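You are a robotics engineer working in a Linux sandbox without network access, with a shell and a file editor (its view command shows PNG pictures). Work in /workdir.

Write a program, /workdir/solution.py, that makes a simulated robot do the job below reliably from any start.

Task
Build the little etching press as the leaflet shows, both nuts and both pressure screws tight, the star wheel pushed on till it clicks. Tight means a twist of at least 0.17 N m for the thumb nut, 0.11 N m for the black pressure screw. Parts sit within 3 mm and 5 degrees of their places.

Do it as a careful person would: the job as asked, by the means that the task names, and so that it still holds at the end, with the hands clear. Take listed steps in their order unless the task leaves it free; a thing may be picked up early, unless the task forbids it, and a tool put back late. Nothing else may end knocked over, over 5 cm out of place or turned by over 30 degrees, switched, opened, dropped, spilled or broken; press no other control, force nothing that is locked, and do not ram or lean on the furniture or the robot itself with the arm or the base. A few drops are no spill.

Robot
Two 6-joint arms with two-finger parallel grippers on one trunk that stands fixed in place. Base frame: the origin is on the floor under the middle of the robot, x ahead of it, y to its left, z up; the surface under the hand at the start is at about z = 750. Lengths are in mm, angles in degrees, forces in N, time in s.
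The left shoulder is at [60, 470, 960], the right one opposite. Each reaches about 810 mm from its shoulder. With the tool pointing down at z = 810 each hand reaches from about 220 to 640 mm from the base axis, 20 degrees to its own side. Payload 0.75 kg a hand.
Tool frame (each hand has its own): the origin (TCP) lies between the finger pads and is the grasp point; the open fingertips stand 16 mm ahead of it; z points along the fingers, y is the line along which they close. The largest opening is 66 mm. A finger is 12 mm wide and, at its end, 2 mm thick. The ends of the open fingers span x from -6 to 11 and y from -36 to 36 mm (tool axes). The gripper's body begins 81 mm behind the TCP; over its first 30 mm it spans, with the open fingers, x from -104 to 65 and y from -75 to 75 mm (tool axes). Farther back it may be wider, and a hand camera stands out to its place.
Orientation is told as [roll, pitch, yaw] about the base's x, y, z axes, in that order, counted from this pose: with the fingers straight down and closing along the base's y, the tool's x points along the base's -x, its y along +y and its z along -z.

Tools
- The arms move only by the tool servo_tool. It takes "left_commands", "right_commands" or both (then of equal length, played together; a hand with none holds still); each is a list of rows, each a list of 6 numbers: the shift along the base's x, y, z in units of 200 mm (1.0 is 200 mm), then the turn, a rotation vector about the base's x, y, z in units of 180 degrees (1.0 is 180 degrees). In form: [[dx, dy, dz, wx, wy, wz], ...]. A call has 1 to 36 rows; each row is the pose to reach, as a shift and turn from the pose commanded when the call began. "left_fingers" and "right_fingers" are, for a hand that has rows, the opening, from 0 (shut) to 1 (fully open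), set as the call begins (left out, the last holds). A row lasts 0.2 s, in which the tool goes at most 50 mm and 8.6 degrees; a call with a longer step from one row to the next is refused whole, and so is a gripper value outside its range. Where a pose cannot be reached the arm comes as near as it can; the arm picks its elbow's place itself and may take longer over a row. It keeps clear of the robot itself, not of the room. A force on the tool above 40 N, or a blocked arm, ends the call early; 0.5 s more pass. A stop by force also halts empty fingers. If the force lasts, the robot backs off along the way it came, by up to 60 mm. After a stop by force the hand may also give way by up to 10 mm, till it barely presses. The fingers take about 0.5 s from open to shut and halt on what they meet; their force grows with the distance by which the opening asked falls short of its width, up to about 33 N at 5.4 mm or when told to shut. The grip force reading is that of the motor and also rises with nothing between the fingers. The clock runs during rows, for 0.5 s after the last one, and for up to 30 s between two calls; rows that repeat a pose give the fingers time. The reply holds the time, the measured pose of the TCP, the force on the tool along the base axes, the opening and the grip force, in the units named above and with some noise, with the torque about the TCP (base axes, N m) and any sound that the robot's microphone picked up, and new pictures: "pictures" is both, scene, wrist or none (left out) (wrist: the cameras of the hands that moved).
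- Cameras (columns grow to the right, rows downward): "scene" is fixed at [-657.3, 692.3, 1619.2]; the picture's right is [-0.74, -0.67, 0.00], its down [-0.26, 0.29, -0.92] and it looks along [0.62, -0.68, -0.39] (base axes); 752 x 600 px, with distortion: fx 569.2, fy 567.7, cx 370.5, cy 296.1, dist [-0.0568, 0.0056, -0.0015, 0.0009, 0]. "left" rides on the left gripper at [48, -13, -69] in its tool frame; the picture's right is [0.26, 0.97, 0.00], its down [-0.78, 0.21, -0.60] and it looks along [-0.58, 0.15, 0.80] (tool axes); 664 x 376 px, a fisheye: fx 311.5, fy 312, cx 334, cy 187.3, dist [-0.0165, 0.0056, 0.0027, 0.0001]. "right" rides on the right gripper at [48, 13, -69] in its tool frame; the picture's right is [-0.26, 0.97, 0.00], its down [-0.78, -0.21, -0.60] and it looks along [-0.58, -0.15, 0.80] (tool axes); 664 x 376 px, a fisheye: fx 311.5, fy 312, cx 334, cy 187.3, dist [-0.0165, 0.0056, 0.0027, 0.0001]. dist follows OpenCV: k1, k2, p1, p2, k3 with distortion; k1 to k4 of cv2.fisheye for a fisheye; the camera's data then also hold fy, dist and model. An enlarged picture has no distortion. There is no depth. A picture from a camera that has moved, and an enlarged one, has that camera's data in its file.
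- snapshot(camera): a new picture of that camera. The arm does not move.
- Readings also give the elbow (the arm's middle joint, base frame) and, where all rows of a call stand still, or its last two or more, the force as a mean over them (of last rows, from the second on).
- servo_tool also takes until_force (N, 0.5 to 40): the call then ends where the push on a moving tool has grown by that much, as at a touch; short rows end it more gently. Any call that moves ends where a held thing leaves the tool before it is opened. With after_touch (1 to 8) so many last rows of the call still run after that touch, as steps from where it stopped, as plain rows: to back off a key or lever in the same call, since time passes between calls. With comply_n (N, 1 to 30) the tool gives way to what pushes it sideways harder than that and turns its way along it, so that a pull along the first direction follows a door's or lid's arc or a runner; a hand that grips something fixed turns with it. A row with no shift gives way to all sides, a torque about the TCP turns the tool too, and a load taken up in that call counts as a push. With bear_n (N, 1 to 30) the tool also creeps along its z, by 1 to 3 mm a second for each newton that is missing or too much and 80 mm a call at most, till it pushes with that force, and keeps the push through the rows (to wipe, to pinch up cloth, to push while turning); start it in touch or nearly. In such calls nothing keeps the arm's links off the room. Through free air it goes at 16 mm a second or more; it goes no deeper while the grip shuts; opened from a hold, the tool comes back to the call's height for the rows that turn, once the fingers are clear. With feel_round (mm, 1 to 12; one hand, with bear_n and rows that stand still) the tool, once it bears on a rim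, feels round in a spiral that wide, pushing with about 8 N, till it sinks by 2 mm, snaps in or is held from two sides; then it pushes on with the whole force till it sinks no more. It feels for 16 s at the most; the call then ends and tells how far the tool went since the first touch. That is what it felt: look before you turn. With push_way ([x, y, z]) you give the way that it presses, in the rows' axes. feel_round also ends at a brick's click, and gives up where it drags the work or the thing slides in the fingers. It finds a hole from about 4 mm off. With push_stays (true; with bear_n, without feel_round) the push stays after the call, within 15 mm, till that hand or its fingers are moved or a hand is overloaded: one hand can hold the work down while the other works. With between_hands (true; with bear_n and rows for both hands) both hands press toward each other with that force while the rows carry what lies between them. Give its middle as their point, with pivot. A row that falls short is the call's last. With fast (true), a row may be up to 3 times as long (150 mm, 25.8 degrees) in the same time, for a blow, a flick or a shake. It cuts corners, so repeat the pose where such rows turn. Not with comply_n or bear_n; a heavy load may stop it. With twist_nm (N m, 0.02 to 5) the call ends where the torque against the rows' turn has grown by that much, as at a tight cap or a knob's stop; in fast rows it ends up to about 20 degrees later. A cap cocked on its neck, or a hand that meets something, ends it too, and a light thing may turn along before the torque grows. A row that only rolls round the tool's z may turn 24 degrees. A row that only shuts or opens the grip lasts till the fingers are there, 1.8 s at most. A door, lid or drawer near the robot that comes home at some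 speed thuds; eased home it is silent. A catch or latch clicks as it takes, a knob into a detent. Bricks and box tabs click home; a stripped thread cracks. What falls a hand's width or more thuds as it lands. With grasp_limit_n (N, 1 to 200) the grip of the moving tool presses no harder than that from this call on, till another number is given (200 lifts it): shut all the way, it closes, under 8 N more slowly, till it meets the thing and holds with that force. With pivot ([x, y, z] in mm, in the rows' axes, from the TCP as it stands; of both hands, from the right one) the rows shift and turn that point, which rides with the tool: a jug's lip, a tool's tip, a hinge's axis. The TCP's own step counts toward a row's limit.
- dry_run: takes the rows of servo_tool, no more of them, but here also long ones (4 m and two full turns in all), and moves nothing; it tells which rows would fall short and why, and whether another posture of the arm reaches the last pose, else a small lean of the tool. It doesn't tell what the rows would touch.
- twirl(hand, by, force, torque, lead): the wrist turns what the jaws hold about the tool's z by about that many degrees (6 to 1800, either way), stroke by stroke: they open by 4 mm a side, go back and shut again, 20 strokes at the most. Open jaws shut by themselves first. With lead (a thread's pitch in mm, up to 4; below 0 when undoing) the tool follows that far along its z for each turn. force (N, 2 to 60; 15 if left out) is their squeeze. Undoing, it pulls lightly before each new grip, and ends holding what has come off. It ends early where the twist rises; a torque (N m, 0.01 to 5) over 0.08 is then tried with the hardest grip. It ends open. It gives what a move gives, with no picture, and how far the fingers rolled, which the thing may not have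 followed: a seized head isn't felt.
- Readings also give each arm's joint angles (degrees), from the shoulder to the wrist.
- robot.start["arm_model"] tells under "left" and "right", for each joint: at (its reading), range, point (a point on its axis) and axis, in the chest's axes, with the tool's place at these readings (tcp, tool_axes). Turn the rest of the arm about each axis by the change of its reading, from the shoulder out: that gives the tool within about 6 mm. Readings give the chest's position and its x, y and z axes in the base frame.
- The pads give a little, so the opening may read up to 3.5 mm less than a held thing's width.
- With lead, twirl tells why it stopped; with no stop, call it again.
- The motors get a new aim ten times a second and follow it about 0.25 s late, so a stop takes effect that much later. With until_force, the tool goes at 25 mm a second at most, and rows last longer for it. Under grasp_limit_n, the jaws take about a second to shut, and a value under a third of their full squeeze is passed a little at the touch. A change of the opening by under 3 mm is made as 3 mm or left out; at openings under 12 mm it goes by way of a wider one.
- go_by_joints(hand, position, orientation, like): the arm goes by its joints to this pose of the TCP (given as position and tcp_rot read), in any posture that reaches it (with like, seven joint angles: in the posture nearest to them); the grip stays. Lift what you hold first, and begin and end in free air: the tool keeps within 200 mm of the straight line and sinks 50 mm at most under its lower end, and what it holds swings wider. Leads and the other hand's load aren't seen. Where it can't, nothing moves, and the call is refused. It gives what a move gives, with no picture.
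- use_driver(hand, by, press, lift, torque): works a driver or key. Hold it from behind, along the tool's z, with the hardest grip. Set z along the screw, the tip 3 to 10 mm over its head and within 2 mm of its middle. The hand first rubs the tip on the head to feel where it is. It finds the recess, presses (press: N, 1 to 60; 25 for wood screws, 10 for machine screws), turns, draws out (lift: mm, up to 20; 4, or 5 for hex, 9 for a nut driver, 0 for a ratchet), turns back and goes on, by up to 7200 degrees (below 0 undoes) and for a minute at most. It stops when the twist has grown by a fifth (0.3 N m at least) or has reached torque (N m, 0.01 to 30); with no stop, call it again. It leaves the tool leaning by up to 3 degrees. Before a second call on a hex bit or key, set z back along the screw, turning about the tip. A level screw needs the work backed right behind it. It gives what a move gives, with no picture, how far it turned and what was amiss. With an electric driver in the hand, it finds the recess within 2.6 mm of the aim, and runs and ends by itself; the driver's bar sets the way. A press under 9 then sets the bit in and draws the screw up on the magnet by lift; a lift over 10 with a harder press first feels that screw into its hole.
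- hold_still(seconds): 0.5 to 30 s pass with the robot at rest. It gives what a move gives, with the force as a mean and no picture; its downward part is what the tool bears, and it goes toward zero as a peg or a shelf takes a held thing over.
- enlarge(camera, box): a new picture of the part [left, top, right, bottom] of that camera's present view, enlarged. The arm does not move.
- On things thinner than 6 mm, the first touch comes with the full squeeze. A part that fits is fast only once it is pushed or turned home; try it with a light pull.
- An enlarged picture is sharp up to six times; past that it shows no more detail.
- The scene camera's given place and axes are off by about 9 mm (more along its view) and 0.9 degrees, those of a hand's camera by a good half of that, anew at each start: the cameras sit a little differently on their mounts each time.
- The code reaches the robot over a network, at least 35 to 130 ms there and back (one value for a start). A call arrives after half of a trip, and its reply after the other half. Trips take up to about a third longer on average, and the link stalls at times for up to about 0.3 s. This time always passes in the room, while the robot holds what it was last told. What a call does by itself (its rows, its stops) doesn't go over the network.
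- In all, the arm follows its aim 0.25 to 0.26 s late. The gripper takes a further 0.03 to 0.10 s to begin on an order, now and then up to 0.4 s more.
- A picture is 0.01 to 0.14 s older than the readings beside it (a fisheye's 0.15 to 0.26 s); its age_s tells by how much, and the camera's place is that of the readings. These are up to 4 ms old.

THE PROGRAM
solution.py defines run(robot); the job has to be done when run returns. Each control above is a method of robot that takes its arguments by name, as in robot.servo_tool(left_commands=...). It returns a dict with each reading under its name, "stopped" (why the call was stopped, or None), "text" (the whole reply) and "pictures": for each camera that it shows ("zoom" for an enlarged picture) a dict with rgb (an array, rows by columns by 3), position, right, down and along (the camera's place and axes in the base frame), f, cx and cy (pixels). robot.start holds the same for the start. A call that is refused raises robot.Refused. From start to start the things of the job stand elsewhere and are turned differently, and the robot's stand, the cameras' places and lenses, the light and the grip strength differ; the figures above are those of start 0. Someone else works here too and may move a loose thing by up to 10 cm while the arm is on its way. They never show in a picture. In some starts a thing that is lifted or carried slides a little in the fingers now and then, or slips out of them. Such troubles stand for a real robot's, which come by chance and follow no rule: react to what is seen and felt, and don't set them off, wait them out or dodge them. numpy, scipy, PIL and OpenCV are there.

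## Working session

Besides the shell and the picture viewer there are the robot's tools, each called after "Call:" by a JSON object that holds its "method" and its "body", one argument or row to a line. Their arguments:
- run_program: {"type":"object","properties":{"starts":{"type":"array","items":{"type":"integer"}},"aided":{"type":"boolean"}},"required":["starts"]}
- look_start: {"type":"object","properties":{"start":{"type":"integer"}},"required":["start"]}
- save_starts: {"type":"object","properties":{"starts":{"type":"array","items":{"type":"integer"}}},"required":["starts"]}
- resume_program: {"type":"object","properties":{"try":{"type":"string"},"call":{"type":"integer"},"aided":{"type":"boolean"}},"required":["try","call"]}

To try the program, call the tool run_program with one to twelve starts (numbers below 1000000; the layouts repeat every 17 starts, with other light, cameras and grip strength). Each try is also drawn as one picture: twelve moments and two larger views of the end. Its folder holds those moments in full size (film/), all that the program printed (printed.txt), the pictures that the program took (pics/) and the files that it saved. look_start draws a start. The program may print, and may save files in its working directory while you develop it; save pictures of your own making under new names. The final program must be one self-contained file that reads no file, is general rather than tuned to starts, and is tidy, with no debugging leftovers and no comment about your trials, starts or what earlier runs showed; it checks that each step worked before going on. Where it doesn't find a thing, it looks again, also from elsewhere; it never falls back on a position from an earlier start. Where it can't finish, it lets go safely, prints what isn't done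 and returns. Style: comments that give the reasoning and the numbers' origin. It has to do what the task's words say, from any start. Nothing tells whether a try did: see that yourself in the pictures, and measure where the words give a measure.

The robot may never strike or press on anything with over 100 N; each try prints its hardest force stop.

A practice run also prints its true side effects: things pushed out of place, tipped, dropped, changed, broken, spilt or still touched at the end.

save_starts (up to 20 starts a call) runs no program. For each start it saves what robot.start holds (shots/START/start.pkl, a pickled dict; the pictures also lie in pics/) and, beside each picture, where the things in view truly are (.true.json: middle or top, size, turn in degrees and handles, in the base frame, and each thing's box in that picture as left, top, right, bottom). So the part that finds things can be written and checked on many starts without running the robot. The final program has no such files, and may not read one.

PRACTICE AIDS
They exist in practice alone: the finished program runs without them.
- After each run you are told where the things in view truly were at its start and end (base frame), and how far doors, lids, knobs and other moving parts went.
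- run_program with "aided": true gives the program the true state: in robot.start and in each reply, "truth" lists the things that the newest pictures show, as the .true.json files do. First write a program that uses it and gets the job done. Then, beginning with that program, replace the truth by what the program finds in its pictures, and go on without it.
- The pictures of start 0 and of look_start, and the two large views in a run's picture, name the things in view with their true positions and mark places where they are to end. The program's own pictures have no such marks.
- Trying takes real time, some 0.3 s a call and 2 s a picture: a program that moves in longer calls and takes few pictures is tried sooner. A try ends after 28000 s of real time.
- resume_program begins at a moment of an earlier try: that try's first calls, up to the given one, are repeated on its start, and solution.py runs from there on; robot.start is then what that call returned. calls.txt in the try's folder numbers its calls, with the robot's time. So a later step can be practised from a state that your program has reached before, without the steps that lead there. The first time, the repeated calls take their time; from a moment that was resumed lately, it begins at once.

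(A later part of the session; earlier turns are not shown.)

```bash
cd /workdir; cat src/87_star.py src/90_job.py
```

```text
# ---------------------------------------------------------------------------------------------
# The star wheel. It slides onto its shaft freely, up to a detent 2 mm short of home. Any sideways
# force jams it, and the arm cannot push much over 17 N straight ahead; so it is rocked over the
# detent under a straight push, as one walks a tight knob onto its spindle.
# ---------------------------------------------------------------------------------------------
def hold_down(bench, arm, site):
    """Presses the frame onto the board, with the shut fingers on the crosshead, if there is room."""
    x, y, spin, lean, roll = np.random.default_rng(0).uniform([-14, -18, -180, 0, -180], [10, 18, 180, 62, 180], (6000, 5)).T
    tools = bench.frame @ pose(np.c_[x, y, 113 + 0 * x]) @ turn(Z, spin) @ turn(Y, lean) @ turn(Z, roll) @ DOWN @ pose(-FINGERTIP)
    costs = (lean / 40) ** 2 + abs(tools[:, 2, 1])
    arm.set_fingers(0, grasp_limit_n=10)
    for up in (6, 30):
        costs += strain(arm.joints(pose(up * Z) @ tools))
        ok = np.isfinite(costs)
        costs[ok] += np.where(site.room(arm, pose(up * Z) @ tools[ok], 14) > 0, 0, np.inf)
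    note('hold', np.isfinite(costs).sum(), costs.min(), lean[costs.argmin()])  # DEV
    for i in np.argsort(costs)[:8]:
        if np.isfinite(costs[i]) and travel(arm, site, arm.joints(pose(30 * Z) @ tools[i])):
            arm.glide(pose(8 * Z) @ tools[i])
            for force in (0, 6, 14, 22):
                arm.glide(tools[i], 3, learn=0, push=-force * Z)
            return True
    return False


def firmest(arm, way, most):
    """The greatest straight push up to `most` N: the arm counts as blocked when it is 80 mm off its aim."""
    here = arm.shoulder @ forward(arm.q)
    return next(f for f in range(most, 0, -1) if length((arm.aims(arm.q[None], -f * way)[0][0] - here)[:3, 3]) < 71 - most / 10)


def rock(arm, goal, way, force, degrees):
    """Pushes the star wheel and swings its hub twice round a cone about the middle of its bore."""
    out, phase = gap(arm, goal, way) - 1, np.linspace(0, 1, 30)
    for share in (.5, 1):
        bring(arm, goal, out, way, rest=1, push=-share * force * way)
    tilts = degrees * np.minimum(1, 6 * np.minimum(phase, 1 - phase))[:, None] * at(turn(Z, 720 * phase), X)
    hubs = pose(out * way) @ goal @ pose(8 * Z) @ step(np.c_[0 * tilts, tilts]) @ pose(-8 * Z)
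    arm.trace(hubs @ inv(arm.held.grip), learn=0, push=-force * way)
    note('    rocked', force, degrees, gap(arm, goal, way), arm.heard, arm.width, np.array(arm.reply[arm.name + '_wrist_force']))  # DEV
    bring(arm, goal, gap(arm, goal, way), way)


def slide_on(arm, goal, entry, way):
    """Slides the hub onto the shaft in steps of 3 mm; where it catches, it feels round and then rocks."""
    come_near(arm, goal, entry, way)
    bring(arm, goal, entry - 4, way)
    halts = 0
    while gap(arm, goal, way) > 2.5:
        out = gap(arm, goal, way)
        bring(arm, goal, out - 3, way, push=-(1 + halts / 2) * way)
        if gap(arm, goal, way) > out - .7:
            halts += 1
            if out < 5:
                return
            if halts > 7:
                raise Trouble('the star wheel does not go onto its shaft')
            if halts in (2, 4):
                feel_round(arm, goal, out - 6, way)
            elif halts > 4:
                rock(arm, goal, way, 5, 2)


def push_on(bench, arm, places, goal, entry):
    """Pushes the star wheel on till it clicks. Past 16 N the frame would slide or tip, so for a harder
    push the other hand holds it down."""
    part, way = arm.held, places.way
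    other = bench.arms[arm is bench.arms[0]]
    try:
        slide_on(arm, goal, entry, way)
        inspect(bench, arm)
        if gap(arm, goal, way) > 6:
            raise Trouble('the star wheel has slid in the fingers instead of going on')
    except Trouble:
        bring(arm, goal, entry + 14, way, rest=4)
        raise
    arm.heard, holding = '', False
    for n, degrees in enumerate((2.5, 2.5, 4, 2.5, 4, 4, 6, 6, 8, 8)):
        try:
            if n == 3:
                holding = hold_down(bench, other, bench.site(also=[(HAND, arm.tool()), (STAR.shape, part.T)]))
            rock(arm, goal, way, firmest(arm, way, 28 if holding else 16), degrees)
            inspect(bench, arm)
        except Trouble as trouble:
            note('TROUBLE', trouble)  # DEV
            bring(arm, goal, gap(arm, goal, way), way)
        part.clicked = 'snap' in arm.heard or 'click' in arm.heard
        if part.clicked:
            break
    part.T, part.seated = arm.tool() @ part.grip, True
    if holding:
        other.glide(other.tool(), learn=0)
        other.glide(pose(30 * Z) @ other.tool(), learn=0)
        park(other, bench.site(also=[(HAND, arm.tool())]))
    let_go(arm, part.width)
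    locate(bench, arm, part, 2)
    return True


# ---------------------------------------------------------------------------------------------
# The job, in the leaflet's order. Heights follow from the models: the slots' floor is at 12 and
# their mouth at 105, the V of a block holds a bearing 16 over its foot, and so on upward.
# ---------------------------------------------------------------------------------------------
def seat(x, y, z, entry, R=SAME, slide=0, **details):
    """Where the hand cannot follow a part to the bottom of its slot, the part may slide the last
    `slide` mm by itself; the less the better. In the slot's very mouth it may also be a little askew,
    which lends the arm a centimetre of reach."""
    home = pose((x, y, z)) @ R
    choices = [(h, 0, 0) for h in np.linspace(slide, 0, int(slide / 2) + 1)]
    if slide > max(entry - 10, 10):
        choices += grid(np.arange(slide, slide - 7, -2), [-3, 0, 3], [-1.2, 0, 1.2])
    h, roll, yaw = np.array(choices, float).T
    poses = pose(np.outer(h, Z) + (x, y, z)) @ turn(X, roll) @ turn(Z, yaw) @ R
    return Places(poses, entry - h, h / 8 + abs(roll) / 4 + abs(yaw), home=home, **details)


BED_HEIGHT = 42.4


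def built_in(bench, kind):
    return next(p for p in bench.parts if p.kind is kind and p.seated)


def gauge(bench, part):
    """How far the bed or felt is off the frame's middle: x, y and yaw. One of its ends has to show, and
    the frame is sighted from the same place, so that the arm's own errors drop out."""
    arm, tried = min(bench.arms, key=lambda arm: length(arm.tool()[:3, 3] - part.middle())), []
    end = part.kind.shape.corners[:, 1].max() - 1
    for _ in range(5):
        if length(arm.camera()[:3, 3] - part.middle()) < 300 and bench.track_frame(arm, insist=True) \
                and locate(bench, arm, part, 2) and max(part.fit.beyond(way, end, 20) for way in (Y, -Y)) > .5:
            x, y, *_, yaw = as_step(inv(bench.frame) @ part.T)
            note('  gauge', part.kind.name, x, y, (yaw + 90) % 180 - 90)  # DEV
            return np.array([x, y, (yaw + 90) % 180 - 90])
        tried.append(arm.camera()[:3, 3])
        view(bench, arm, part, tried)
    raise Trouble(f'the {part.kind.name} cannot be made out')


def shift(bench, part, by):
    """Takes the bed or felt near one end, where the posts leave room for the fingers, and moves it by x, y
    and yaw. The bed rolls; the felt is lifted a little, as it would drag the bed along."""
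    kind, width = part.kind, part.kind.widths[0]
    goal = bench.frame @ pose((*by[:2], 2.5 * (kind is FELT))) @ inv(bench.frame) @ part.T @ turn(Z, by[2])
    ends, heights = ((43, 48), (2.5, 3.5, 4.5, 5.5)) if kind is FELT else ((60, 70, 80), (4.5,))
    grips = pinches(grid([0], np.outer(ends, [-1, 1]).ravel(), heights), X, FROM_ABOVE, 1.5)
    site, places = bench.site(part), Places([part.T, goal], entry=0)
    costs = np.array([rate(bench, arm, site, SAME[None], places, grips, np.full(len(grips), width))[0].sum(0)
                      for arm in bench.arms]) + at(grips, FINGERTIP)[:, 2]      # the deeper the grip, the surer
    if not np.isfinite(costs.min()):
        raise Trouble(f'no hand has room to shift the {kind.name}')
    i, j = np.unravel_index(costs.argmin(), costs.shape)
    arm, before = bench.arms[i], part.T
    bench.trying = arm, part.T @ grips[j]
    grasp(bench, arm, part, grips[j], width)
    try:
        if kind is FELT:
            bring(arm, arm.tool() @ part.grip, 4, Z, .3)
        for _ in range(2 * (length((goal - part.T)[:3, 3]) > 8)):
            here = arm.tool() @ part.grip
            bring(arm, here @ step(.7 * as_step(inv(here) @ goal)), 0, Z, .3)
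        settle(arm, goal)
    finally:
        part.T = levelled(arm.tool() @ part.grip, part.level)
        for felt in [p for p in bench.of(FELT) if p.seated and kind is BED]:
            felt.T = part.T @ inv(before) @ felt.T
        let_go(arm, width)
    bench.trying = None


def centre(bench, kinds, mm, degrees):
    """The bed rolls freely and has 4 mm of room to each side, and nothing guides the felt. This looks
    whether they are that near to the middle; if not, it shifts the first kind, on which the second
    rides. Gives how far off they are at last, in mm and degrees."""
    parts, worst = [built_in(bench, kind) for kind in kinds], (np.inf, np.inf)
    for tries in range(6):
        try:
            offs = np.array([gauge(bench, part) for part in parts])
            worst, mean = (length(offs[:, :2]).max(), abs(offs[:, 2]).max()), offs.mean(0)
            if np.less(worst, (mm + .1 * tries, degrees)).all() or length(mean) < .9 or tries == 5:
                break
            shift(bench, parts[0], -mean)
        except Trouble as trouble:
            note('TROUBLE', trouble)  # DEV
            recover(bench)
    note('  centred', [k.name for k in kinds], tries, *worst)  # DEV
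    return worst


def lay_bed(bench):
    """There is no room for fingers at the middle of a centred bed, so it is put down off centre."""
    install(bench, BED, [seat(0, y, BED_HEIGHT, 84, within=(9, 4)) for y in (-58, -46, 46, 58)]).level = BED_HEIGHT
    if centre(bench, [BED], 1.1, 1.5)[0] > 5:
        raise Trouble('the bed cannot be rolled to the middle')


def lay_felt(bench):
    """Laying the felt may nudge the bed, so both are looked at, and put right."""
    install(bench, FELT, [seat(0, 0, BED_HEIGHT + 9.5, 75, slide=4, within=(9, 8))]).level = BED_HEIGHT + 8
    for kinds, mm in (([BED], 1.5), ([FELT], 1.5), ([BED, FELT], 1.9)):
        centre(bench, kinds, mm, 2.5)


def fit_star(bench):
    if not install(bench, STAR, [seat(-49.3, 0, 70.2, 20, turn(Y, -90), way=-X, push=20)], finish=push_on).clicked:
        raise Trouble('the star wheel is on its shaft, but has not been heard to click')


def check_bed(bench):
    if not np.less(centre(bench, [BED, FELT], 2.4, 4), (3, 5)).all():
        raise Trouble('the bed or the felt is off the middle')


def secure_screw(bench):
    """A screw that lies with its head on the very edge of the board rolls off at the least jolt, and the
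    table ends 35 mm farther on. So it is moved to a safe place before anything else is touched."""
    def head(screw):
        return at(screw.T, 42 * Z)

    def teeters(screw):
        return head(screw)[2] > BOARD_TOP + 9 and near_edge(head(screw), 13)

    for screw in sorted(filter(teeters, bench.of(SCREW)), key=lambda screw: head(screw)[0])[:1]:
        try:
            install(bench, SCREW, [], bushes(bench), part=screw, tries=4)
        except Trouble:
            pass        # its own step looks for it again


# Of each pair the far one comes first, as the near one would be in the hand's way. A roller would run
# off the board, so the first guide may change hands in the second one's notches.
STEPS = [('securing the screws', secure_screw),
         ('far short block', install, SHORT, [seat(CHEEK, 0, 12, 93, slide=89)]),
         ('near short block', install, SHORT, [seat(-CHEEK, 0, 12, 93, slide=89)]),
         ('lower roller', install, LOWER, [seat(0, 0, 28, 87, ON_SIDE, 40)]),
         ('right guide roller', install, GUIDE, [seat(0, -NOTCH, 35, 13, ON_SIDE, 2)], [pose((0, NOTCH, 35)) @ ON_SIDE]),
         ('left guide roller', install, GUIDE, [seat(0, NOTCH, 35, 13, ON_SIDE, 2)]),
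         ('bed', lay_bed),
         ('felt', lay_felt),
         ('long-shafted roller', install, UPPER, [seat(0, 0, 70.4, 44.6, ON_SIDE, 10)]),
         ('far tall block', install, TALL, [seat(CHEEK, 0, 74.7, 30.6, slide=22)]),
         ('near tall block', install, TALL, [seat(-CHEEK, 0, 74.7, 30.6, slide=22)]),
         ('crosshead', install, CROSSHEAD, [seat(0, 0, 105, 21, slide=2)]),
         ('far thumb nut', fasten, NUT, seat(CHEEK, -STUD, 119.5, 6.5), 113, .17),
         ('near thumb nut', fasten, NUT, seat(-CHEEK, STUD, 119.5, 6.5), 113, .17),
         ('look at bed and felt', centre, [BED, FELT], 2, 3),
         ('far pressure screw', fasten, SCREW, seat(CHEEK, 0, 108, 5, within=(6, 12)), 101.8, .11),
         ('near pressure screw', fasten, SCREW, seat(-CHEEK, 0, 108, 5, within=(6, 12)), 101.8, .11),
         ('star wheel', fit_star),
         ('last look at bed and felt', check_bed)]


def clear_off(bench):
    """Leaves the hands empty and away from the press."""
    for arm in bench.arms:
        for _ in range(3):
            try:
                if arm.held:
                    install(bench, arm.held.kind, [], part=arm.held, tries=3)
                park(arm, bench.site())
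                break
            except Trouble:
                recover(bench)


def run(robot):
    bench, steps = Bench(robot), list(STEPS)
    import sys; sys.path.insert(0, '/workdir/dev'); import devaid; bench = Bench(devaid.Proxy(robot))  # DEV
    try:
        bench.get_bearings()
        bench.survey()
        note('SAVED', 0, devaid.save(bench, 's0'), [(p.kind.name, p.middle().astype(int).tolist(), round(float(p.fit.score), 2)) for p in bench.parts])  # DEV
        while steps:
            _, action, *details = steps[0]
            action(bench, *details)
            steps.pop(0)
            note('SAVED', _, len(STEPS) - len(steps), devaid.save(bench, 's%d' % (len(STEPS) - len(steps))), 't', bench.arms[0].reply['t'], bench.arms[1].reply['t'], 'MB', devaid.memory())  # DEV
        print('The press is built.')
    except (Trouble, Hopeless) as trouble:
        print(f'Stopped, as {trouble}. Not done:', ', '.join(step[0] for step in steps))
    clear_off(bench)
```

```bash
cd /workdir; grep -n "take.*star" runs/047_start76/notes.txt; awk '/take .* star/{f=1} f' runs/047_start76/notes.txt | grep -v "pic \| in " | cut -c1-260 | head -70
```

```text
1058:153| take right star wheel lean 0.02 t 1779.3
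1084:156| take left star wheel lean 22.17 t 2009.4
153| take right star wheel lean 0.02 t 1779.3
154| adrift False [-0.24  0.66 -0.76 -0.07  0.16  0.58]
154|   locate star wheel [0.68, 0.68, 0.68, 0.68] 0.36 450 moved [-0.1  -0.78  0.96  0.2   0.09 -0.01] at [  57.94 -245.98   13.88] TRUE [  58 -246   13] yaw -90.0 tilt 0
154|   near 20 [-1.01 -0.11 -1.98 -0.18 -0.06 -0.25]
154|   locate star wheel [0.66, 0.66, 0.66, 0.66] 0.51 373 moved [ 0.1  -0.06 -0.71  0.04  0.36 -0.1 ] at [  58.15 -246.05   13.16] TRUE [  58 -246   13] yaw -90.0 tilt 0
154|   near 7 [-0.35  1.44 -1.16 -0.48 -0.13  0.03]
154|   at [-0.22 -0.15  0.48 -0.15  0.13  0.11]
154|   shut 19.5 21.0 32.3 [-0.22 -0.29  0.78 -0.05  0.12  0.11]
154|   lifted 26.0 [0.72 0.68 3.56]
155|   inspect star wheel 3 0.76 268 slid [ 0.3  -0.99 -0.05 -0.82  0.15 -0.21] w 19.5 at [  56.79 -247.03   36.  ] TRUE [  57 -247   36] yaw -90.0 tilt 0
155| put [inf, 22.7] False [-140. -140.   -5.] lean 0.82
155|   inspect star wheel 3 0.77 268 slid [-0.03  0.01  0.05  0.02  0.07 -0.01] w 19.5 at [-139.03 -139.98   38.39] TRUE [-139 -140   38] yaw -90.0 tilt 1
155|   inspect star wheel 3 0.72 267 slid [-0.01 -0.03  0.04  0.08  0.13 -0.03] w 19.5 at [-138.78 -139.5    13.49] TRUE [-139 -139   14] yaw -90.0 tilt 1
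156|   locate star wheel [0.28, 0.67, 0.67, 0.67] 0.4 389 moved [1.36 0.36 0.64 0.34 0.26 0.21] at [-138.56 -139.74   13.64] TRUE [-139 -140   13] yaw -90.0 tilt 0
156| plan star wheel [-138.56 -139.74   13.64] take [0. 0.] finish [16.94 33.24] direct [17.67 34.17] best [17.67 34.17]
156| take left star wheel lean 22.17 t 2009.4
157|   locate star wheel [0.7, 0.7, 0.7, 0.7] 0.44 420 moved [ 0.26 -0.1   0.03 -0.48  0.06  0.03] at [-138.28 -139.7    13.67] TRUE [-139 -140   13] yaw -90.0 tilt 0
157|   near 20 [ 0.11 -0.65 -0.46  0.12 -0.35 -0.08]
157|   locate star wheel [0.73, 0.73, 0.73, 0.73] 0.66 366 moved [ 0.59  0.03 -0.46  0.56  0.08 -0.07] at [-137.67 -139.84   13.21] TRUE [-139 -140   13] yaw -90.0 tilt 0
157|   near 7 [ 0.83 -0.76 -0.93 -0.07  0.19 -0.11]
157|   at [ 0.06 -0.87 -1.12  0.12  0.21 -0.11]
157|   shut 19.8 21.0 33.4 [ 0.41 -0.5  -0.98  0.29 -0.08 -0.2 ]
157|   lifted 26.0 [ 1.06 -1.21  5.47]
157|   inspect star wheel 3 0.75 293 slid [-0.37 -0.23 -0.38 -0.    0.12  0.11] w 19.8 at [-138.03 -138.68   33.95] TRUE [-139 -138   34] yaw -89.0 tilt 1
157| put [17.5] True [-47.91  -1.9   70.2 ] lean 67.7
157|   inspect star wheel 3 0.85 293 slid [ 0.05 -0.05  0.01  0.03 -0.26 -0.04] w 19.8 at [-100.56    0.42   67.55] TRUE [-101    0   67] yaw -159.0 tilt 90
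158|   track [0.79, 0.78] 708 [ 1.54 -1.62 -0.21  0.05 -0.02 -0.19] TRUE [ 1 -2 60] yaw -90.0 tilt 0
158|   inspect star wheel 3 0.86 293 slid [-0.1  -0.01  0.17 -0.07  0.17 -0.12] w 19.8 at [-66.61  -1.5   70.82] TRUE [-67  -1  71] yaw -140.0 tilt 89
158|     rocked 16 2.5 -2.34  19.5 [-16.2   0.9  -5.7]
158|   inspect star wheel 3 0.86 281 slid [ 1.03 -0.29 -1.98 -1.1  -0.3   3.34] w 19.5 at [-65.91  -1.35  69.88] TRUE [-67  -1  70] yaw 88.0 tilt 90
158|     rocked 16 2.5 -2.46  19.5 [-15.4   3.3  -3. ]
158|   inspect star wheel 3 0.86 266 slid [ 1.12 -0.63 -1.91 -2.22 -0.9   5.46] w 19.5 at [-65.74  -2.05  69.82] TRUE [-66  -2  70] yaw 86.0 tilt 90
158|     rocked 16 4 -2.5  19.5 [-12.6  -2.2  -5.7]
158|   inspect star wheel 3 0.88 263 slid [ 0.49 -0.27 -0.36 -1.2   0.06  1.79] w 19.5 at [-63.87  -1.39  69.85] TRUE [-65  -1  70] yaw 100.0 tilt 90
158| hold 31 0.83 33.85
159| adrift True [-0.64 -0.47 -0.17 -0.1   0.99 -0.19]
159| dry run refuses [ 49.1   67.35   5.09  21.43  66.61 126.58] [  5.   -15.   110.     0.    80.   126.58] 18 right hand would fall short: row 1, 2, 3, 4 (row 1: the arm is stretched; short by 85.0 mm and 8.0 degrees; another posture of the arm reaches the l
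159| dry run refuses [ 49.1   67.35   5.09  21.43  66.61 126.58] [  5. -15. 110.   0.  80.   0.] 18 right hand would fall short: row 1, 2, 3, 4, 5 (row 1: the arm is stretched; short by 85.0 mm and 8.0 degrees; another posture of the arm reaches the last pose)
159| dry run refuses [ 49.1   67.35   5.09  21.43  66.61 126.58] [ 20.   -15.   110.     0.    80.   126.58] 16 right hand would fall short: row 1, 2, 3 (row 1: the arm is stretched; short by 86.0 mm and 6.0 degrees; another posture of the arm reaches the last
159| dry run refuses [ 49.1   67.35   5.09  21.43  66.61 126.58] [ 20. -15. 110.   0.  80.   0.] 17 right hand would fall short: row 1, 2, 3, 4, 5 (row 1: the arm is stretched; short by 84.0 mm and 8.0 degrees; another posture of the arm reaches the last pose)
159| dry run refuses [ 49.1   67.35   5.09  21.43  66.61 126.58] [ 35.   -15.   110.     0.    80.   126.58] 15 right hand would fall short: row 1, 2, 3 (row 1: the arm is stretched; short by 87.0 mm and 6.0 degrees; another posture of the arm reaches the last
159| dry run refuses [ 49.1   67.35   5.09  21.43  66.61 126.58] [ 35. -15. 110.   0.  80.   0.] 18 right hand would fall short: row 1, 2, 3, 4, 5 (row 1: the arm is stretched; short by 83.0 mm and 8.0 degrees; another posture of the arm reaches the last pose)
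159|   locate star wheel [0.87, 0.87, 0.87, 0.87] 0.78 359 moved [ 0.24  0.59 -0.22  0.37 -0.06 -0.4 ] at [-63.65  -2.14  70.07] TRUE [-65  -2  70] yaw 61.0 tilt 90
159| SAVED star wheel 18 1185 t 2151.4 2146.8 MB 207
159|   track [0.79, 0.79] 659 [ 2.2  -2.04 -0.1  -0.06 -0.02 -0.13] TRUE [ 3 -2 60] yaw -90.0 tilt 0
160|   locate bed [0.83, 0.83, 0.83, 0.79, 0.83] 0.73 505 moved [ 1.67 -1.34 -0.11 -0.03 -0.03  0.08] at [ 4.61 -4.04 46.29] TRUE [ 4 -4 46] yaw -91.0 tilt 0
160|   gauge bed 2.42 -2.0 -0.12
160|   track [0.79, 0.79] 669 [ 2.26 -2.01 -0.11 -0.06 -0.02 -0.11] TRUE [ 3 -2 60] yaw -90.0 tilt 0
162|   locate felt [0.73, 0.73, 0.49, 0.47, 0.73] 0.66 232 moved [ 3.11 -1.03 -0.12 -0.05  0.03  0.82] at [ 5.87 -2.98 52.78] TRUE [ 4 -3 53] yaw 89.0 tilt 0
162|   gauge felt 3.61 -0.97 1.01
162| dry run refuses [ 49.1   67.35   5.09  21.43  66.61 126.58] [  5.   -15.   110.     0.    80.   126.58] 18 right hand would fall short: row 1, 2, 3, 4 (row 1: the arm is stretched; short by 85.0 mm and 8.0 degrees; another posture of the arm reaches the l
162| dry run refuses [ 49.1   67.35   5.09  21.43  66.61 126.58] [  5. -15. 110.   0.  80.   0.] 18 right hand would fall short: row 1, 2, 3, 4, 5 (row 1: the arm is stretched; short by 85.0 mm and 8.0 degrees; another posture of the arm reaches the last pose)
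162| dry run refuses [ 49.1   67.35   5.09  21.43  66.61 126.58] [ 20.   -15.   110.     0.    80.   126.58] 16 right hand would fall short: row 1, 2, 3 (row 1: the arm is stretched; short by 86.0 mm and 6.0 degrees; another posture of the arm reaches the last
162| dry run refuses [ 49.1   67.35   5.09  21.43  66.61 126.58] [ 20. -15. 110.   0.  80.   0.] 17 right hand would fall short: row 1, 2, 3, 4, 5 (row 1: the arm is stretched; short by 84.0 mm and 8.0 degrees; another posture of the arm reaches the last pose)
162| dry run refuses [ 49.1   67.35   5.09  21.43  66.61 126.58] [ 35.   -15.   110.     0.    80.   126.58] 15 right hand would fall short: row 1, 2, 3 (row 1: the arm is stretched; short by 87.0 mm and 6.0 degrees; another posture of the arm reaches the last
162| dry run refuses [ 49.1   67.35   5.09  21.43  66.61 126.58] [ 35. -15. 110.   0.  80.   0.] 18 right hand would fall short: row 1, 2, 3, 4, 5 (row 1: the arm is stretched; short by 83.0 mm and 8.0 degrees; another posture of the arm reaches the last pose)
162| adrift False [-0.24 -1.03  0.63  0.61 -0.37 -0.4 ]
163|   locate bed [0.39, 0.07, 0.07, 0.06, 0.89] 0.85 267 moved [-0.88  0.52 -0.3  -0.05 -0.01 -0.36] at [ 3.8  -3.48 46.1 ] TRUE [ 4 -4 46] yaw -91.0 tilt 0
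163|   near 20 [ 0.17  0.09  0.1   0.32  0.   -0.26]
163|   locate bed [0.38, 0.08, 0.06, 0.07, 0.84] 0.71 273 moved [-0.15 -0.02 -0.12 -0.06 -0.02 -0.23] at [ 3.65 -3.5  46.28] TRUE [ 4 -4 46] yaw -91.0 tilt 0
163|   near 7 [-0.09  0.7   0.25 -0.15  0.17  0.  ]
163|   at [-0.56  0.31  0.86 -0.34  0.06  0.01]
163|   shut 57.5 58.0 33.1 [-0.48  0.2   0.97 -0.24  0.07  0.01]
164|   track [0.83, 0.86] 302 [ 3.17 -2.    0.15  0.    0.   -0.32] TRUE [ 3 -2 60] yaw -90.0 tilt 0
164|   locate bed [0.38, 0.07, 0.07, 0.07, 0.86] 0.77 268 moved [ 0.17 -0.51 -0.2  -0.06 -0.01  0.48] at [ 3.63 -3.13 46.2 ] TRUE [ 3 -3 46] yaw -90.0 tilt 0
164|   gauge bed 0.48 -1.14 -0.0
165|   track [0.82, 0.87] 311 [ 3.11 -2.    0.11 -0.01  0.01 -0.32] TRUE [ 3 -2 60] yaw -90.0 tilt 0
165|   locate felt [0.56, 0.18, 0.16, 0.17, 0.82] 0.32 128 moved [-0.97 -1.46  0.04  0.    0.   -0.49] at [ 3.66 -3.07 52.94] TRUE [ 3 -3 53] yaw 90.0 tilt 0
165|   gauge felt 0.56 -1.07 0.15
165|   centred ['bed', 'felt'] 1 1.23 0.15
```

```bash
cd /workdir; cat src/70_plan.py src/85_threads.py
```

```text
# ---------------------------------------------------------------------------------------------
# Choosing arm and grip. Where no single grip serves both to take a part and to seat it, the part
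# is put down on the way, turned over or nearer to the other arm, and taken anew.
# ---------------------------------------------------------------------------------------------
BACK = 30.      # the open hand comes and goes along its own axis from this far
SPARE = 10.     # and opens this much wider than the part
LEG = 5.        # the cost of one more putting down and taking up, in the units of strain()


class Places:
    """Poses at which a part may be taken or let go, with a cost for each. It comes and goes along
    `way`, and is free of everything `entry` mm out. For a seat, `home` is where it is to end, `within`
    so many mm and degrees; it may take a `push` (N) to get there."""

    def __init__(self, poses, entry=12., costs=0., way=Z, home=None, within=(2.6, 4), push=0):
        self.poses, self.way, self.home, self.within, self.push = np.reshape(poses, (-1, 4, 4)), way, home, within, push
        self.out = np.outer(np.broadcast_to(entry, len(self.poses)) + 14, way)
        self.costs = np.broadcast_to(costs, len(self.poses))

    def on(self, T):
        """These seats, with the frame at T."""
        return Places(T @ self.poses, length(self.out) - 14, self.costs, T[:3, :3] @ self.way, T @ self.home,
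                      self.within, self.push)


def rate(bench, arm, site, alike, places, grips, widths, graze=0):
    """By place and grip (a tool pose in the part's axes): the cost, and the tool's pose. As a last
    resort the hand may use up `graze` mm of its margins."""
    tools = places.poses[:, None, None] @ alike @ grips[:, None]
    lean, tilt = angle(tools[..., :3, 2], -Z), abs(angle(tools[..., :3, 1], Z) - 90)
    cost = (lean / 60) ** 2 + (tilt / (25 if places.home is None else 45)) ** 2 + places.costs[:, None, None]
    cost += np.maximum(0, -tools[..., 2, 0]) ** 2       # a camera under the hand sees little of the place
    index = np.argwhere((lean < 88) & (tilt < 58))
    i, j, k = index.T
    T, sums = tools[i, j, k], cost[i, j, k]
    q = arm.joints(T)
    sums += strain(q)
    if places.push:     # the posture that gives way least can push hardest
        sums += .35 * length((forward(q + arm.yielding(q, -places.push * places.way)) - forward(q))[:, :3, 3])
    for out, back in ((1, 0), (.5, 0), (0, BACK)):
        ok = np.isfinite(sums)
        other = arm.joints(pose(out * places.out[i[ok]]) @ T[ok] @ pose(-back * Z))
        sums[ok] += np.where(abs(other - q[ok]).max(-1) < 70, .3 * strain(other), np.inf)
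    for width in np.unique(widths):
        for back, spare in ((0, SPARE), (0, 0), (8, SPARE), (18, SPARE), (BACK, SPARE)):
            ok = np.isfinite(sums) & (widths[j] == width)
            room = site.room(arm, T[ok] @ pose(-back * Z), min(width + spare, OPEN), least=-graze)
            sums[ok] += np.where(room > -graze, .3 * (room < 1.5) + 20 * (room <= 0), np.inf)
    for culprit, failed in bench.failures:
        if culprit is arm:
            apart = length(T[:, :3, 3] - failed[:3, 3]) / 40 + length(T[:, :3, :3] - failed[:3, :3]).sum(-1)
            sums += 4 * np.exp(-apart ** 2)
    cost[:] = np.inf
    cost[i, j, k] = sums
    i, j = np.indices(cost.shape[:2])
    return cost.min(2), tools[i, j, cost.argmin(2)]


def free_poses(site, kind, middle):
    """Poses in which the part could be put down on the board: for each way of lying some roomy spots,
    those near the middle between the arms first."""
    to_things = cv2.distanceTransform((site.heights <= BOARD_TOP).astype(np.uint8), cv2.DIST_L2, 3)
    to_edge = cv2.distanceTransform((site.heights > TABLE_TOP).astype(np.uint8), cv2.DIST_L2, 3)
    gaps = np.minimum(np.minimum(to_things, 3 * to_edge - 10), 45)
    spots, poses = np.array(grid(range(*BOARD[:2], 10), range(*BOARD[2:], 10), [BOARD_TOP])), []
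    for T in kind.lying(30 if kind.shape.radius < 50 else 15, steady=True):
        outline = at(T, kind.shape.sketch(at(inv(T), 500 * Z))[0])[:, :2]
        P = spots[:, None, :2] + np.vstack([outline, outline[::2] / 2]) - site.CORNER
        room = gaps[tuple(P.astype(int).T)].min(0)
        merit = np.where(room > 9, room - length(spots - middle) / 12, -np.inf)
        for _ in range(9):
            if np.isfinite(merit.max()):
                poses.append(pose(spots[merit.argmax()]) @ T)
                merit[length(spots - poses[-1][:3, 3]) < 70] = -np.inf
    return poses


class Plan:
    """The cheapest way for a part to one of the seats, with at most two stops; without seats, to any stop."""

    def __init__(self, bench, part, seats, shelves=()):
        self.bench, self.part, self.site = bench, part, bench.site(part)
        self.seats, self.shelves, self.stops = seats, shelves, None
        if seats:
            self.finish = np.vstack([self.table(seat.on(bench.frame)) for seat in seats]).min(0)
        else:
            self.add_stops()

    def table(self, places, graze=0):
        """The costs by place, arm and grip."""
        kind = self.part.kind
        return np.stack([rate(self.bench, arm, self.site, kind.alike, places, kind.grips, kind.widths, graze)[0] + kind.risks
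                         for arm in self.bench.arms], 1)

    def add_stops(self):
        """Works out what the rest of the way costs from each stop, and by each arm and grip."""
        kind = self.part.kind
        middle = sum(arm.told_foot[:3, 3] for arm in self.bench.arms) / 2 * [0, 1, 0] - 100 * X
        poses = free_poses(self.site, kind, middle)
        rolls = [kind.round * (abs(T[2, 2]) < .5) * ((5 if kind.raised else 1.5) + 2 * near_edge(T[:3, 3], 50)) for T in poses]
        rolls += [0] * len(self.shelves)
        poses, rest = np.array([*poses, *self.shelves]), np.array(rolls)
        tables = np.vstack([self.table(Places(some)) for some in np.array_split(poses, len(poses) // 40 + 1)])
        if not self.seats:
            self.finish = (tables + rest[:, None, None]).min(0)
        self.onward = self.finish
        for _ in range(2 if self.seats else 0):
            rest = LEG + np.array(rolls) + (tables + self.onward).min((1, 2))
            self.onward = np.minimum(self.finish, (tables + rest[:, None, None]).min(0))
        self.stops = Places(poses, costs=np.minimum(rest, 99))      # a useless stop still frees the hand

    def taking(self):
        """The cost, the arm to take the part with, the tool's pose in the part's axes, the width there."""
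        kind, here = self.part.kind, Places(self.part.T, self.part.entry)
        graze = 3 * (kind in self.bench.tumbled)
        first = self.table(here, graze)[0]
        costs = first + self.finish
        if self.seats and not costs.min() < first.min() + self.finish.min() + LEG:
            self.add_stops()
            costs = first + self.onward
        note('plan', kind.name, self.part.middle(), 'take', first.min(1), 'finish', self.finish.min(1), 'direct', (first + self.finish).min(1), 'best', costs.min(1))  # DEV
        i, j = np.unravel_index(costs.argmin(), costs.shape)
        arm = self.bench.arms[i]
        tool = rate(self.bench, arm, self.site, kind.alike, here, kind.grips[[j]], kind.widths[[j]], graze)[1][0, 0]
        return costs.min(), arm, inv(self.part.T) @ tool, kind.widths[j]

    def putting(self, arm):
        """Where to put the part, as it really sits in the hand: the places, which of them, the tool's pose."""
        part = self.part

        def best(places):
            costs, tools = rate(self.bench, arm, self.site, part.kind.alike, places, inv(part.grip)[None], np.r_[part.width])
            return costs.min(), places, costs.argmin(), tools[costs.argmin(), 0]

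        self.site = self.bench.site(part)
        options = [best(seat.on(self.bench.frame)) for seat in self.seats]
        if self.stops is None and all(option[0] >= self.finish.min() + 2 * LEG for option in options):
            self.add_stops()
        for fall in (0, 3, 7, 12) if self.stops else ():       # a part that has swung may have to fall the last bit
            if not fall or all(np.isinf(option[0]) for option in options):
                options.append(best(Places(pose(fall * Z) @ self.stops.poses, costs=self.stops.costs)))
        cost, places, i, tool = min(options, key=lambda option: option[0])
        note('put', [round(float(o[0]), 1) for o in options], places.home is not None, places.poses[i][:3, 3], 'lean', angle(tool[:3, 2], -Z))  # DEV
        if not np.isfinite(cost):
            raise Trouble(f'there is no place for the {part.kind.name} as it is held')
        return places, i, tool


# ---------------------------------------------------------------------------------------------
# Nuts and screws. The arms seldom reach far enough to stand upright over them, so the hand leans
# and swings round the thread's axis, in strokes as long as its joints allow.
# ---------------------------------------------------------------------------------------------
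def longest_stroke(bench, part, shuffle):
    """The arm, and the tool poses of its clockwise stroke in the part's axes, 4 degrees apart. After a
    failure, `shuffle` lets another of the good ones win."""
    site, width, options = bench.site(part), part.kind.widths[0], []
    for arm in bench.arms:
        for grip in pinches([part.kind.rim * Z], Y, np.arange(0, 68, 7.5), 6):
            stroke = turn(Z, -np.arange(0, 720, 4)) @ grip
            tools = part.T @ stroke
            q = arm.joints(tools)
            ok = (strain(q) < 1) & np.r_[True, abs(np.diff(q, axis=0)).max(1) < 12]
            backed = arm.joints(tools @ pose(-BACK * Z))
            ok &= (strain(backed) < 1.5) & (abs(backed - q).max(1) < 50)
            for back, spare in ((0, 0), (0, 14), (BACK, 14)):
                ok[ok] = site.room(arm, tools[ok] @ pose(-back * Z), width + spare) > 0
            ends = np.flatnonzero(~np.r_[False, ok, False])
            k = np.diff(ends).argmax()
            # A camera under the hand sees little of the press; one straight overhead cannot tell the height.
            slant = angle(at(grip, arm.mount()[:3, 3]) - part.kind.rim * Z, Z)
            merit = np.diff(ends)[k] * (1 + .3 * min(grip[2, 0], 0)) * min(1, .6 + slant / 90) - angle(grip[:3, 2], -Z) / 15
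            if np.diff(ends)[k] > 6:
                options.append((merit * (1 + .3 * np.sin(shuffle * len(options))), arm, stroke[ends[k]:ends[k + 1] - 1]))
    note('strokes', [4 * len(o[2]) for o in options])  # DEV
    if not options:
        raise Trouble(f'no hand has room to turn the {part.kind.name}')
    return max(options, key=lambda option: option[0])[1:]


def twist(arm, tools, limit):
    """Turns through these poses, a row each. True if the twist rose by limit N m on the way."""
    try:
        arm.trace(tools, rest=0, learn=0, twist_nm=limit)
        return False
    except Trouble as trouble:
        if 'torque' not in str(trouble):
            raise
        return True


def upright(part):
    """Stands the part's estimate straight. Its head is seen best; but as long as the thread has not
    taken, it may lean, and then only its foot is on the axis."""
    point = part.kind.rim * Z * (angle(part.T[:3, 2], Z) < 4)
    part.T = pose(at(part.T, point) - point)
    return part.T


def swing_back(arm, part, stroke):
    """Opens the fingers and takes them back to the beginning of the stroke."""
    arm.set_fingers(part.kind.widths[0] + 14)
    tools = part.T @ stroke
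    i = length(tools[:, :3, :3] - arm.tool()[:3, :3]).sum(1).argmin()
    arm.trace(tools[[*range(i - 1, 0, -2), 0]], rest=4)


def screw_down(bench, arm, stroke, part, depth, tight):
    """Runs the part down to about that height, in quick strokes that stop when the twist rises. Two slow
    strokes then tighten it to 0.3 N m, about where the pads slip, and a third has to feel a fifth more
    than `tight`. Returns with the fingers open round it."""
    width, limits = part.kind.widths[0], []
    grasp(bench, arm, part, stroke[0], width)
    arm.held = part.grip = None
    turned, mark = 0, part.T[2, 3]
    for n in range(150):
        pressed, limit = pose(-2 * Z) @ upright(part), limits.pop(0) if limits else None
        a0 = arm.tool()  # DEV
        if limit:
            stopped = twist(arm, pressed @ turn(Z, -np.arange(1, 23)) @ stroke[0], limit)
        else:
            stopped = twist(arm, pressed @ stroke[2::2], .12)
        note('STR', n, limit, stopped, 'went', int(length(as_step(inv(a0) @ arm.tool())[3:])), 'z', part.T[2, 3], 'off', at(arm.tool(), FINGERTIP - 6 * Z) - at(part.T, part.kind.rim * Z), 'Tz', arm.reply[arm.name + '_wrist_torque'][2], arm.width)  # DEV
        swing_back(arm, part, stroke)
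        if not locate(bench, arm, part, 2) or n % 6 == 5 and not (bench.track_frame(arm) and locate(bench, arm, part, 2)):
            raise Trouble(f'the {part.kind.name} cannot be made out')
        height, turned = upright(part)[2, 3], turned + 4 * len(stroke)
        if stopped and height < depth + 2:
            if limit and not limits:
                return
            limits = limits if limit else [.3, .3, 1.2 * tight]
        if height < mark - .8:
            turned, mark = 0, height
        if turned > 1000 + 30 * len(stroke) and not limits:     # near three turns, and no progress
            raise Trouble(f'the {part.kind.name} does not go down its thread')
        shut_at(arm, part.T @ stroke[0], width)
    raise Trouble(f'the {part.kind.name} does not get tight')


def take_stock(bench, arm, part):
    """After trouble on a thread: frees the hand, and looks where the frame and the part are now."""
    if length(at(arm.tool(), FINGERTIP) - part.middle()) < 40:
        let_go(arm, part.kind.widths[0] + 4)
    bench.track_frame(arm, insist=True)
    if not find_again(bench, arm, part):
        part.seated = False
        bench.lose(part)


def bushes(bench):
    """Where a screw can be stood up: in the wooden bushes that are empty."""
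    return [p.T @ pose(5.1 * Z) for p in bench.of(BUSH) if not any(s.covers(p.middle())[0] for s in bench.of(SCREW))]


def fasten(bench, kind, start, depth, tight):
    """Sets a nut or screw on its thread at `start` and screws it down."""
    shelves = bushes(bench) if kind is SCREW else []
    part, arm = install(bench, kind, [start], shelves), None
    for tries in range(7):
        try:
            if arm and part.seated:
                take_stock(bench, arm, part)
                if tries % 2 == 0 and part.T[2, 3] > start.home[2, 3] - .5:     # the thread does not take: set it on anew
                    part.seated = False
            if not part.seated:
                part = install(bench, kind, [start], shelves, part=part)
            upright(part)
            arm, stroke = longest_stroke(bench, part, tries)
            note('STROKE', arm.name, 4 * len(stroke), 'lean', angle(stroke[0][:3, 2], -Z), 't', arm.reply['t'])  # DEV
            screw_down(bench, arm, stroke, part, depth, tight)
            let_go(arm, kind.widths[0])
            bench.track_frame(arm)
            return
        except Trouble as trouble:
            note('TROUBLE', trouble)  # DEV
    raise Trouble(f'the {kind.name} is not tight')
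```

```bash
cd /workdir; awk '/ hold 31/{f=1} f' runs/047_start76/notes.txt | grep -v "pic " | cut -c1-200 | head -8; ls runs/047_start76 | grep -v "^k" | head -30; sed -n 1165,1186p runs/047_start76/calls.txt | cut -c1-330
```

```text
158| hold 31 0.83 33.85
159| adrift True [-0.64 -0.47 -0.17 -0.1   0.99 -0.19]
159|     in -2.46 [ 0.04 -0.7   0.4 ] [ 0.21 -0.1   0.12] [-12.5  -3.   -5.6]
159|     in -2.46 [ 0.44 -0.46  0.59] [ 0.11 -0.02 -0.06] [-23.3  -6.8  -7.6]
159| TROUBLE the left arm was stopped: stopped in row 9 (left hand): the arm was blocked; the commanded pose is now the measured one
159|     in -2.07 [-0.17 -0.51 -0.6 ] [-0.06 -0.05  0.27] [ 0.4 -1.5  3.7]
159| dry run refuses [ 49.1   67.35   5.09  21.43  66.61 126.58] [  5.   -15.   110.     0.    80.   126.58] 18 right hand would fall short: row 1, 2, 3, 4 (row 1: the arm is stretched; short by 85.0 
159| dry run refuses [ 49.1   67.35   5.09  21.43  66.61 126.58] [  5. -15. 110.   0.  80.   0.] 18 right hand would fall short: row 1, 2, 3, 4, 5 (row 1: the arm is stretched; short by 85.0 mm and 8.
calls.txt
film
film.png
fits.pkl
notes.txt
pics
printed.txt
s0.pkl
s1.pkl
s10.pkl
s11.pkl
s12.pkl
s13.pkl
s14.pkl
s15.pkl
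s16.pkl
s17.pkl
s18.pkl
s19.pkl
s2.pkl
s3.pkl
s4.pkl
s5.pkl
s6.pkl
s7.pkl
s8.pkl
s9.pkl
solution.py
1165 2127.8 s servo_tool
1166 2130.1 s servo_tool
1167 2132.1 s servo_tool
1168 2133.7 s servo_tool
1169 2135.3 s servo_tool
1170 2137.0 s servo_tool
1171 2138.0 s servo_tool
1172 2139.1 s servo_tool
1173 2141.3 s servo_tool
1174 2142.8 s servo_tool
1175 2144.4 s servo_tool
1176 2146.8 s servo_tool
1177 2147.1 s dry_run
1178 2147.2 s dry_run
1179 2147.3 s dry_run
1180 2147.4 s dry_run
1181 2147.6 s dry_run
1182 2147.7 s dry_run
1183 2148.7 s servo_tool
1184 2151.4 s servo_tool
1185 2151.5 s snapshot
1186 2151.8 s snapshot
```

```bash
cd /workdir; grep -h -B2 "shut .* 54.0" runs/047_start*/notes.txt | grep "shut" | cut -c1-120; grep -c . /dev/null; grep -h "centred" runs/047_start*/notes.txt | cut -d'|' -f2 | paste - - - - - - | cut -c1-260
```

```text
127|   shut 53.3 54.0 12.6 [ 2.44  1.48 -0.79 -0.13  0.49  0.07]
157|   shut 53.4 54.0 11.7 [ 1.6   0.25  0.45 -0.04  0.51 -0.36]
163|   shut 57.7 54.0 12.7 [ 0.3  -1.1   1.23  0.19 -0.07  0.24]
166|   shut 53.1 54.0 11.1 [ 1.6  -0.09 -0.69  0.26  0.21  0.01]
219|   shut 53.5 54.0 12.6 [ 1.8   1.47  2.36 -0.19  0.54 -0.04]
100|   shut 53.3 54.0 11.7 [ 0.15 -0.11  1.5   0.01  0.18  0.08]
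105|   shut 53.3 54.0 11.9 [ 1.62  0.54 -0.15 -0.14  0.04 -0.31]
122|   shut 53.3 54.0 12.1 [ 0.96  2.59  0.77 -0.02  0.38  0.13]
94|   shut 53.2 54.0 12.1 [ 0.38  0.93  0.26 -0.14 -0.16  0.06]
110|   shut 53.5 54.0 12.7 [ 1.57 -0.59 -0.09  0.18  0.26  0.23]
114|   shut 53.5 54.0 11.9 [ 0.54  0.87  0.38 -0.06  0.15  0.18]
117|   shut 57.8 54.0 13.4 [ 0.95  0.89  0.71 -0.06  0.06  0.06]
121|   shut 57.8 54.0 13.5 [ 0.65 -1.1   1.45  0.42  0.25 -0.07]
125|   shut 57.8 54.0 12.3 [ 0.54  0.28  0.73 -0.01  0.09  0.49]
128|   shut 57.8 54.0 12.3 [-0.72  0.17  0.58  0.14 -0.03  0.13]
104|   shut 53.2 54.0 12.3 [ 0.75 -0.21  1.76  0.15  0.24 -0.18]
101|   shut 53.3 54.0 12.6 [ 1.94  0.33  1.22  0.02 -0.03 -0.09]
106|   shut 53.3 54.0 12.1 [-0.8   0.48  0.37  0.09 -0.07 -0.08]
116|   shut 53.3 54.0 11.7 [ 1.48  0.65 -0.23 -0.06 -0.09  0.22]
106|   shut 53.4 54.0 12.6 [ 0.64 -0.66  1.61 -0.14  0.09 -0.13]
110|   shut 53.4 54.0 12.7 [ 0.11 -0.56 -0.71 -0.04  0.06  0.17]
114|   shut 53.5 54.0 11.6 [ 1.7   2.2  -0.02 -0.44  0.28 -0.17]
118|   shut 53.1 54.0 12.1 [ 1.41  1.45  0.22 -0.52  0.33 -0.14]
121|   shut 57.8 54.0 12.2 [-0.03 -0.09  0.9   0.08 -0.01 -0.09]
0
   centred ['bed'] 2 0.88 0.39	   centred ['bed'] 0 1.01 0.43	   centred ['felt'] 0 0.81 0.3	   centred ['bed', 'felt'] 0 0.97 0.49	   centred ['bed', 'felt'] 2 1.07 0.53	   centred ['bed', 'felt'] 1 1.07 0.18
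   centred ['bed'] 2 1.01 0.54	   centred ['bed'] 0 0.77 0.61	   centred ['felt'] 2 1.51 0.27	   centred ['bed', 'felt'] 1 1.79 0.3	   centred ['bed', 'felt'] 2 1.87 0.45	   centred ['bed', 'felt'] 1 2.08 0.85
   centred ['bed'] 3 0.27 0.38	   centred ['bed'] 0 0.63 0.28	   centred ['felt'] 0 0.71 0.06	   centred ['bed', 'felt'] 0 0.67 0.34	   centred ['bed', 'felt'] 2 1.05 0.32	   centred ['bed', 'felt'] 2 1.98 0.51
   centred ['bed'] 1 0.76 0.77	   centred ['bed'] 0 1.34 0.75	   centred ['felt'] 1 1.31 0.54	   centred ['bed', 'felt'] 0 1.22 0.72	   centred ['bed', 'felt'] 0 1.14 0.88	   centred ['bed', 'felt'] 0 2.3 0.64
   centred ['bed'] 2 0.78 0.16	   centred ['bed'] 0 0.96 0.53	   centred ['felt'] 0 0.92 0.03	   centred ['bed', 'felt'] 0 0.89 0.43	   centred ['bed'] 1 0.82 0.3	   centred ['bed'] 0 1.02 0.49
   centred ['felt'] 0 0.93 0.14	   centred ['bed', 'felt'] 0 0.99 0.37	   centred ['bed', 'felt'] 0 1.0 0.19	   centred ['bed', 'felt'] 1 1.23 0.15	   centred ['bed'] 1 0.76 0.44	   centred ['bed'] 0 1.02 0.56
   centred ['felt'] 5 3.75 1.46	   centred ['bed', 'felt'] 1 1.38 0.21	   centred ['bed', 'felt'] 0 0.89 0.79	   centred ['bed', 'felt'] 0 1.34 0.62	   centred ['bed'] 1 0.07 0.27	   centred ['bed'] 0 0.5 0.23
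   centred ['felt'] 0 0.71 0.04	   centred ['bed', 'felt'] 0 0.7 0.25	   centred ['bed', 'felt'] 0 0.5 0.57	   centred ['bed', 'felt'] 0 1.62 0.29	   centred ['bed'] 2 0.58 0.43	   centred ['bed'] 0 1.26 0.46
   centred ['felt'] 1 1.14 0.09	   centred ['bed', 'felt'] 0 1.18 0.12	   centred ['bed', 'felt'] 1 1.18 0.11	   centred ['bed', 'felt'] 0 1.84 0.57	   centred ['bed'] 1 0.4 0.28	   centred ['bed'] 0 0.91 0.11
   centred ['felt'] 0 0.89 0.3	   centred ['bed', 'felt'] 0 0.88 0.35	   centred ['bed', 'felt'] 2 1.33 0.24	   centred ['bed', 'felt'] 0 2.39 0.56	   centred ['bed'] 1 0.49 0.61	   centred ['bed'] 0 0.04 0.37
   centred ['felt'] 1 0.67 0.15	   centred ['bed', 'felt'] 0 0.49 0.51	   centred ['bed', 'felt'] 0 0.75 1.13	   centred ['bed', 'felt'] 0 2.32 1.49	   centred ['bed'] 1 0.55 0.41	   centred ['bed'] 0 1.09 0.25
   centred ['felt'] 2 0.7 1.66	   centred ['bed', 'felt'] 0 0.78 1.7	   centred ['bed', 'felt'] 0 1.95 1.99	   centred ['bed', 'felt'] 0 1.78 1.45		
```

```bash
cd /workdir; grep -h "dry run refuses" runs/04[4-7]_start*/notes.txt | grep -v "49.1   67.35" | sed -E 's/^[0-9]+\| dry run refuses \[[^]]*\]//' | cut -c1-250 | awk '{k=$2 $3 $4; if(!(k in s)){s[k]=1; print}}' | head -40
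```

```text
 [-75.74  47.68  86.13  71.48  55.29  57.14] 31 left hand would fall short: row 29, 30, 31 (row 29: the arm would meet the robot's body; short by 10.0 mm and 0.0 degrees; no clear posture reaches the last pose from here; it does with the tool turned 
 [-74.52  44.06  94.52  83.63  46.41  34.72] 29 left hand would fall short: row 27, 28, 29 (row 27: the arm would meet the robot's body; short by 13.0 mm and 0.0 degrees; no clear posture reaches the last pose from here; it does with the tool turned 
 [ 72.51  40.6  100.91 -76.57  50.68 -48.26] 17 right hand would fall short: row 16, 17 (row 16: the arm would meet the robot's body; short by 14.0 mm and 0.0 degrees; no clear posture reaches the last pose from here; it does with the tool turned by 
 [-69.2   33.29 110.9   75.47  43.09  47.98] 30 left hand would fall short: row 29, 30 (row 29: the arm would meet the robot's body; short by 4.0 mm and 0.0 degrees; no clear posture reaches the last pose from here; it does with the tool turned by [-
 [-71.11  38.04 102.88  64.88  53.99  66.86] 17 left hand would fall short: row 17 (row 17: the arm would meet the robot's body; short by 5.0 mm and 0.0 degrees; no clear posture reaches the last pose from here; it does with the tool turned by [-7.0,
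 [-66.86  30.36 118.49  95.11  35.45  20.64] 31 left hand would fall short: row 30, 31 (row 30: the arm would meet the robot's body; short by 6.0 mm and 0.0 degrees; no clear posture reaches the last pose from here; it does with the tool turned by [1
 [-73.2   41.71  98.62  78.66  52.13  50.38] 29 left hand would fall short: row 27, 28, 29 (row 27: the arm would meet the robot's body; short by 10.0 mm and 0.0 degrees; no clear posture reaches the last pose from here; it does with the tool turned 
```

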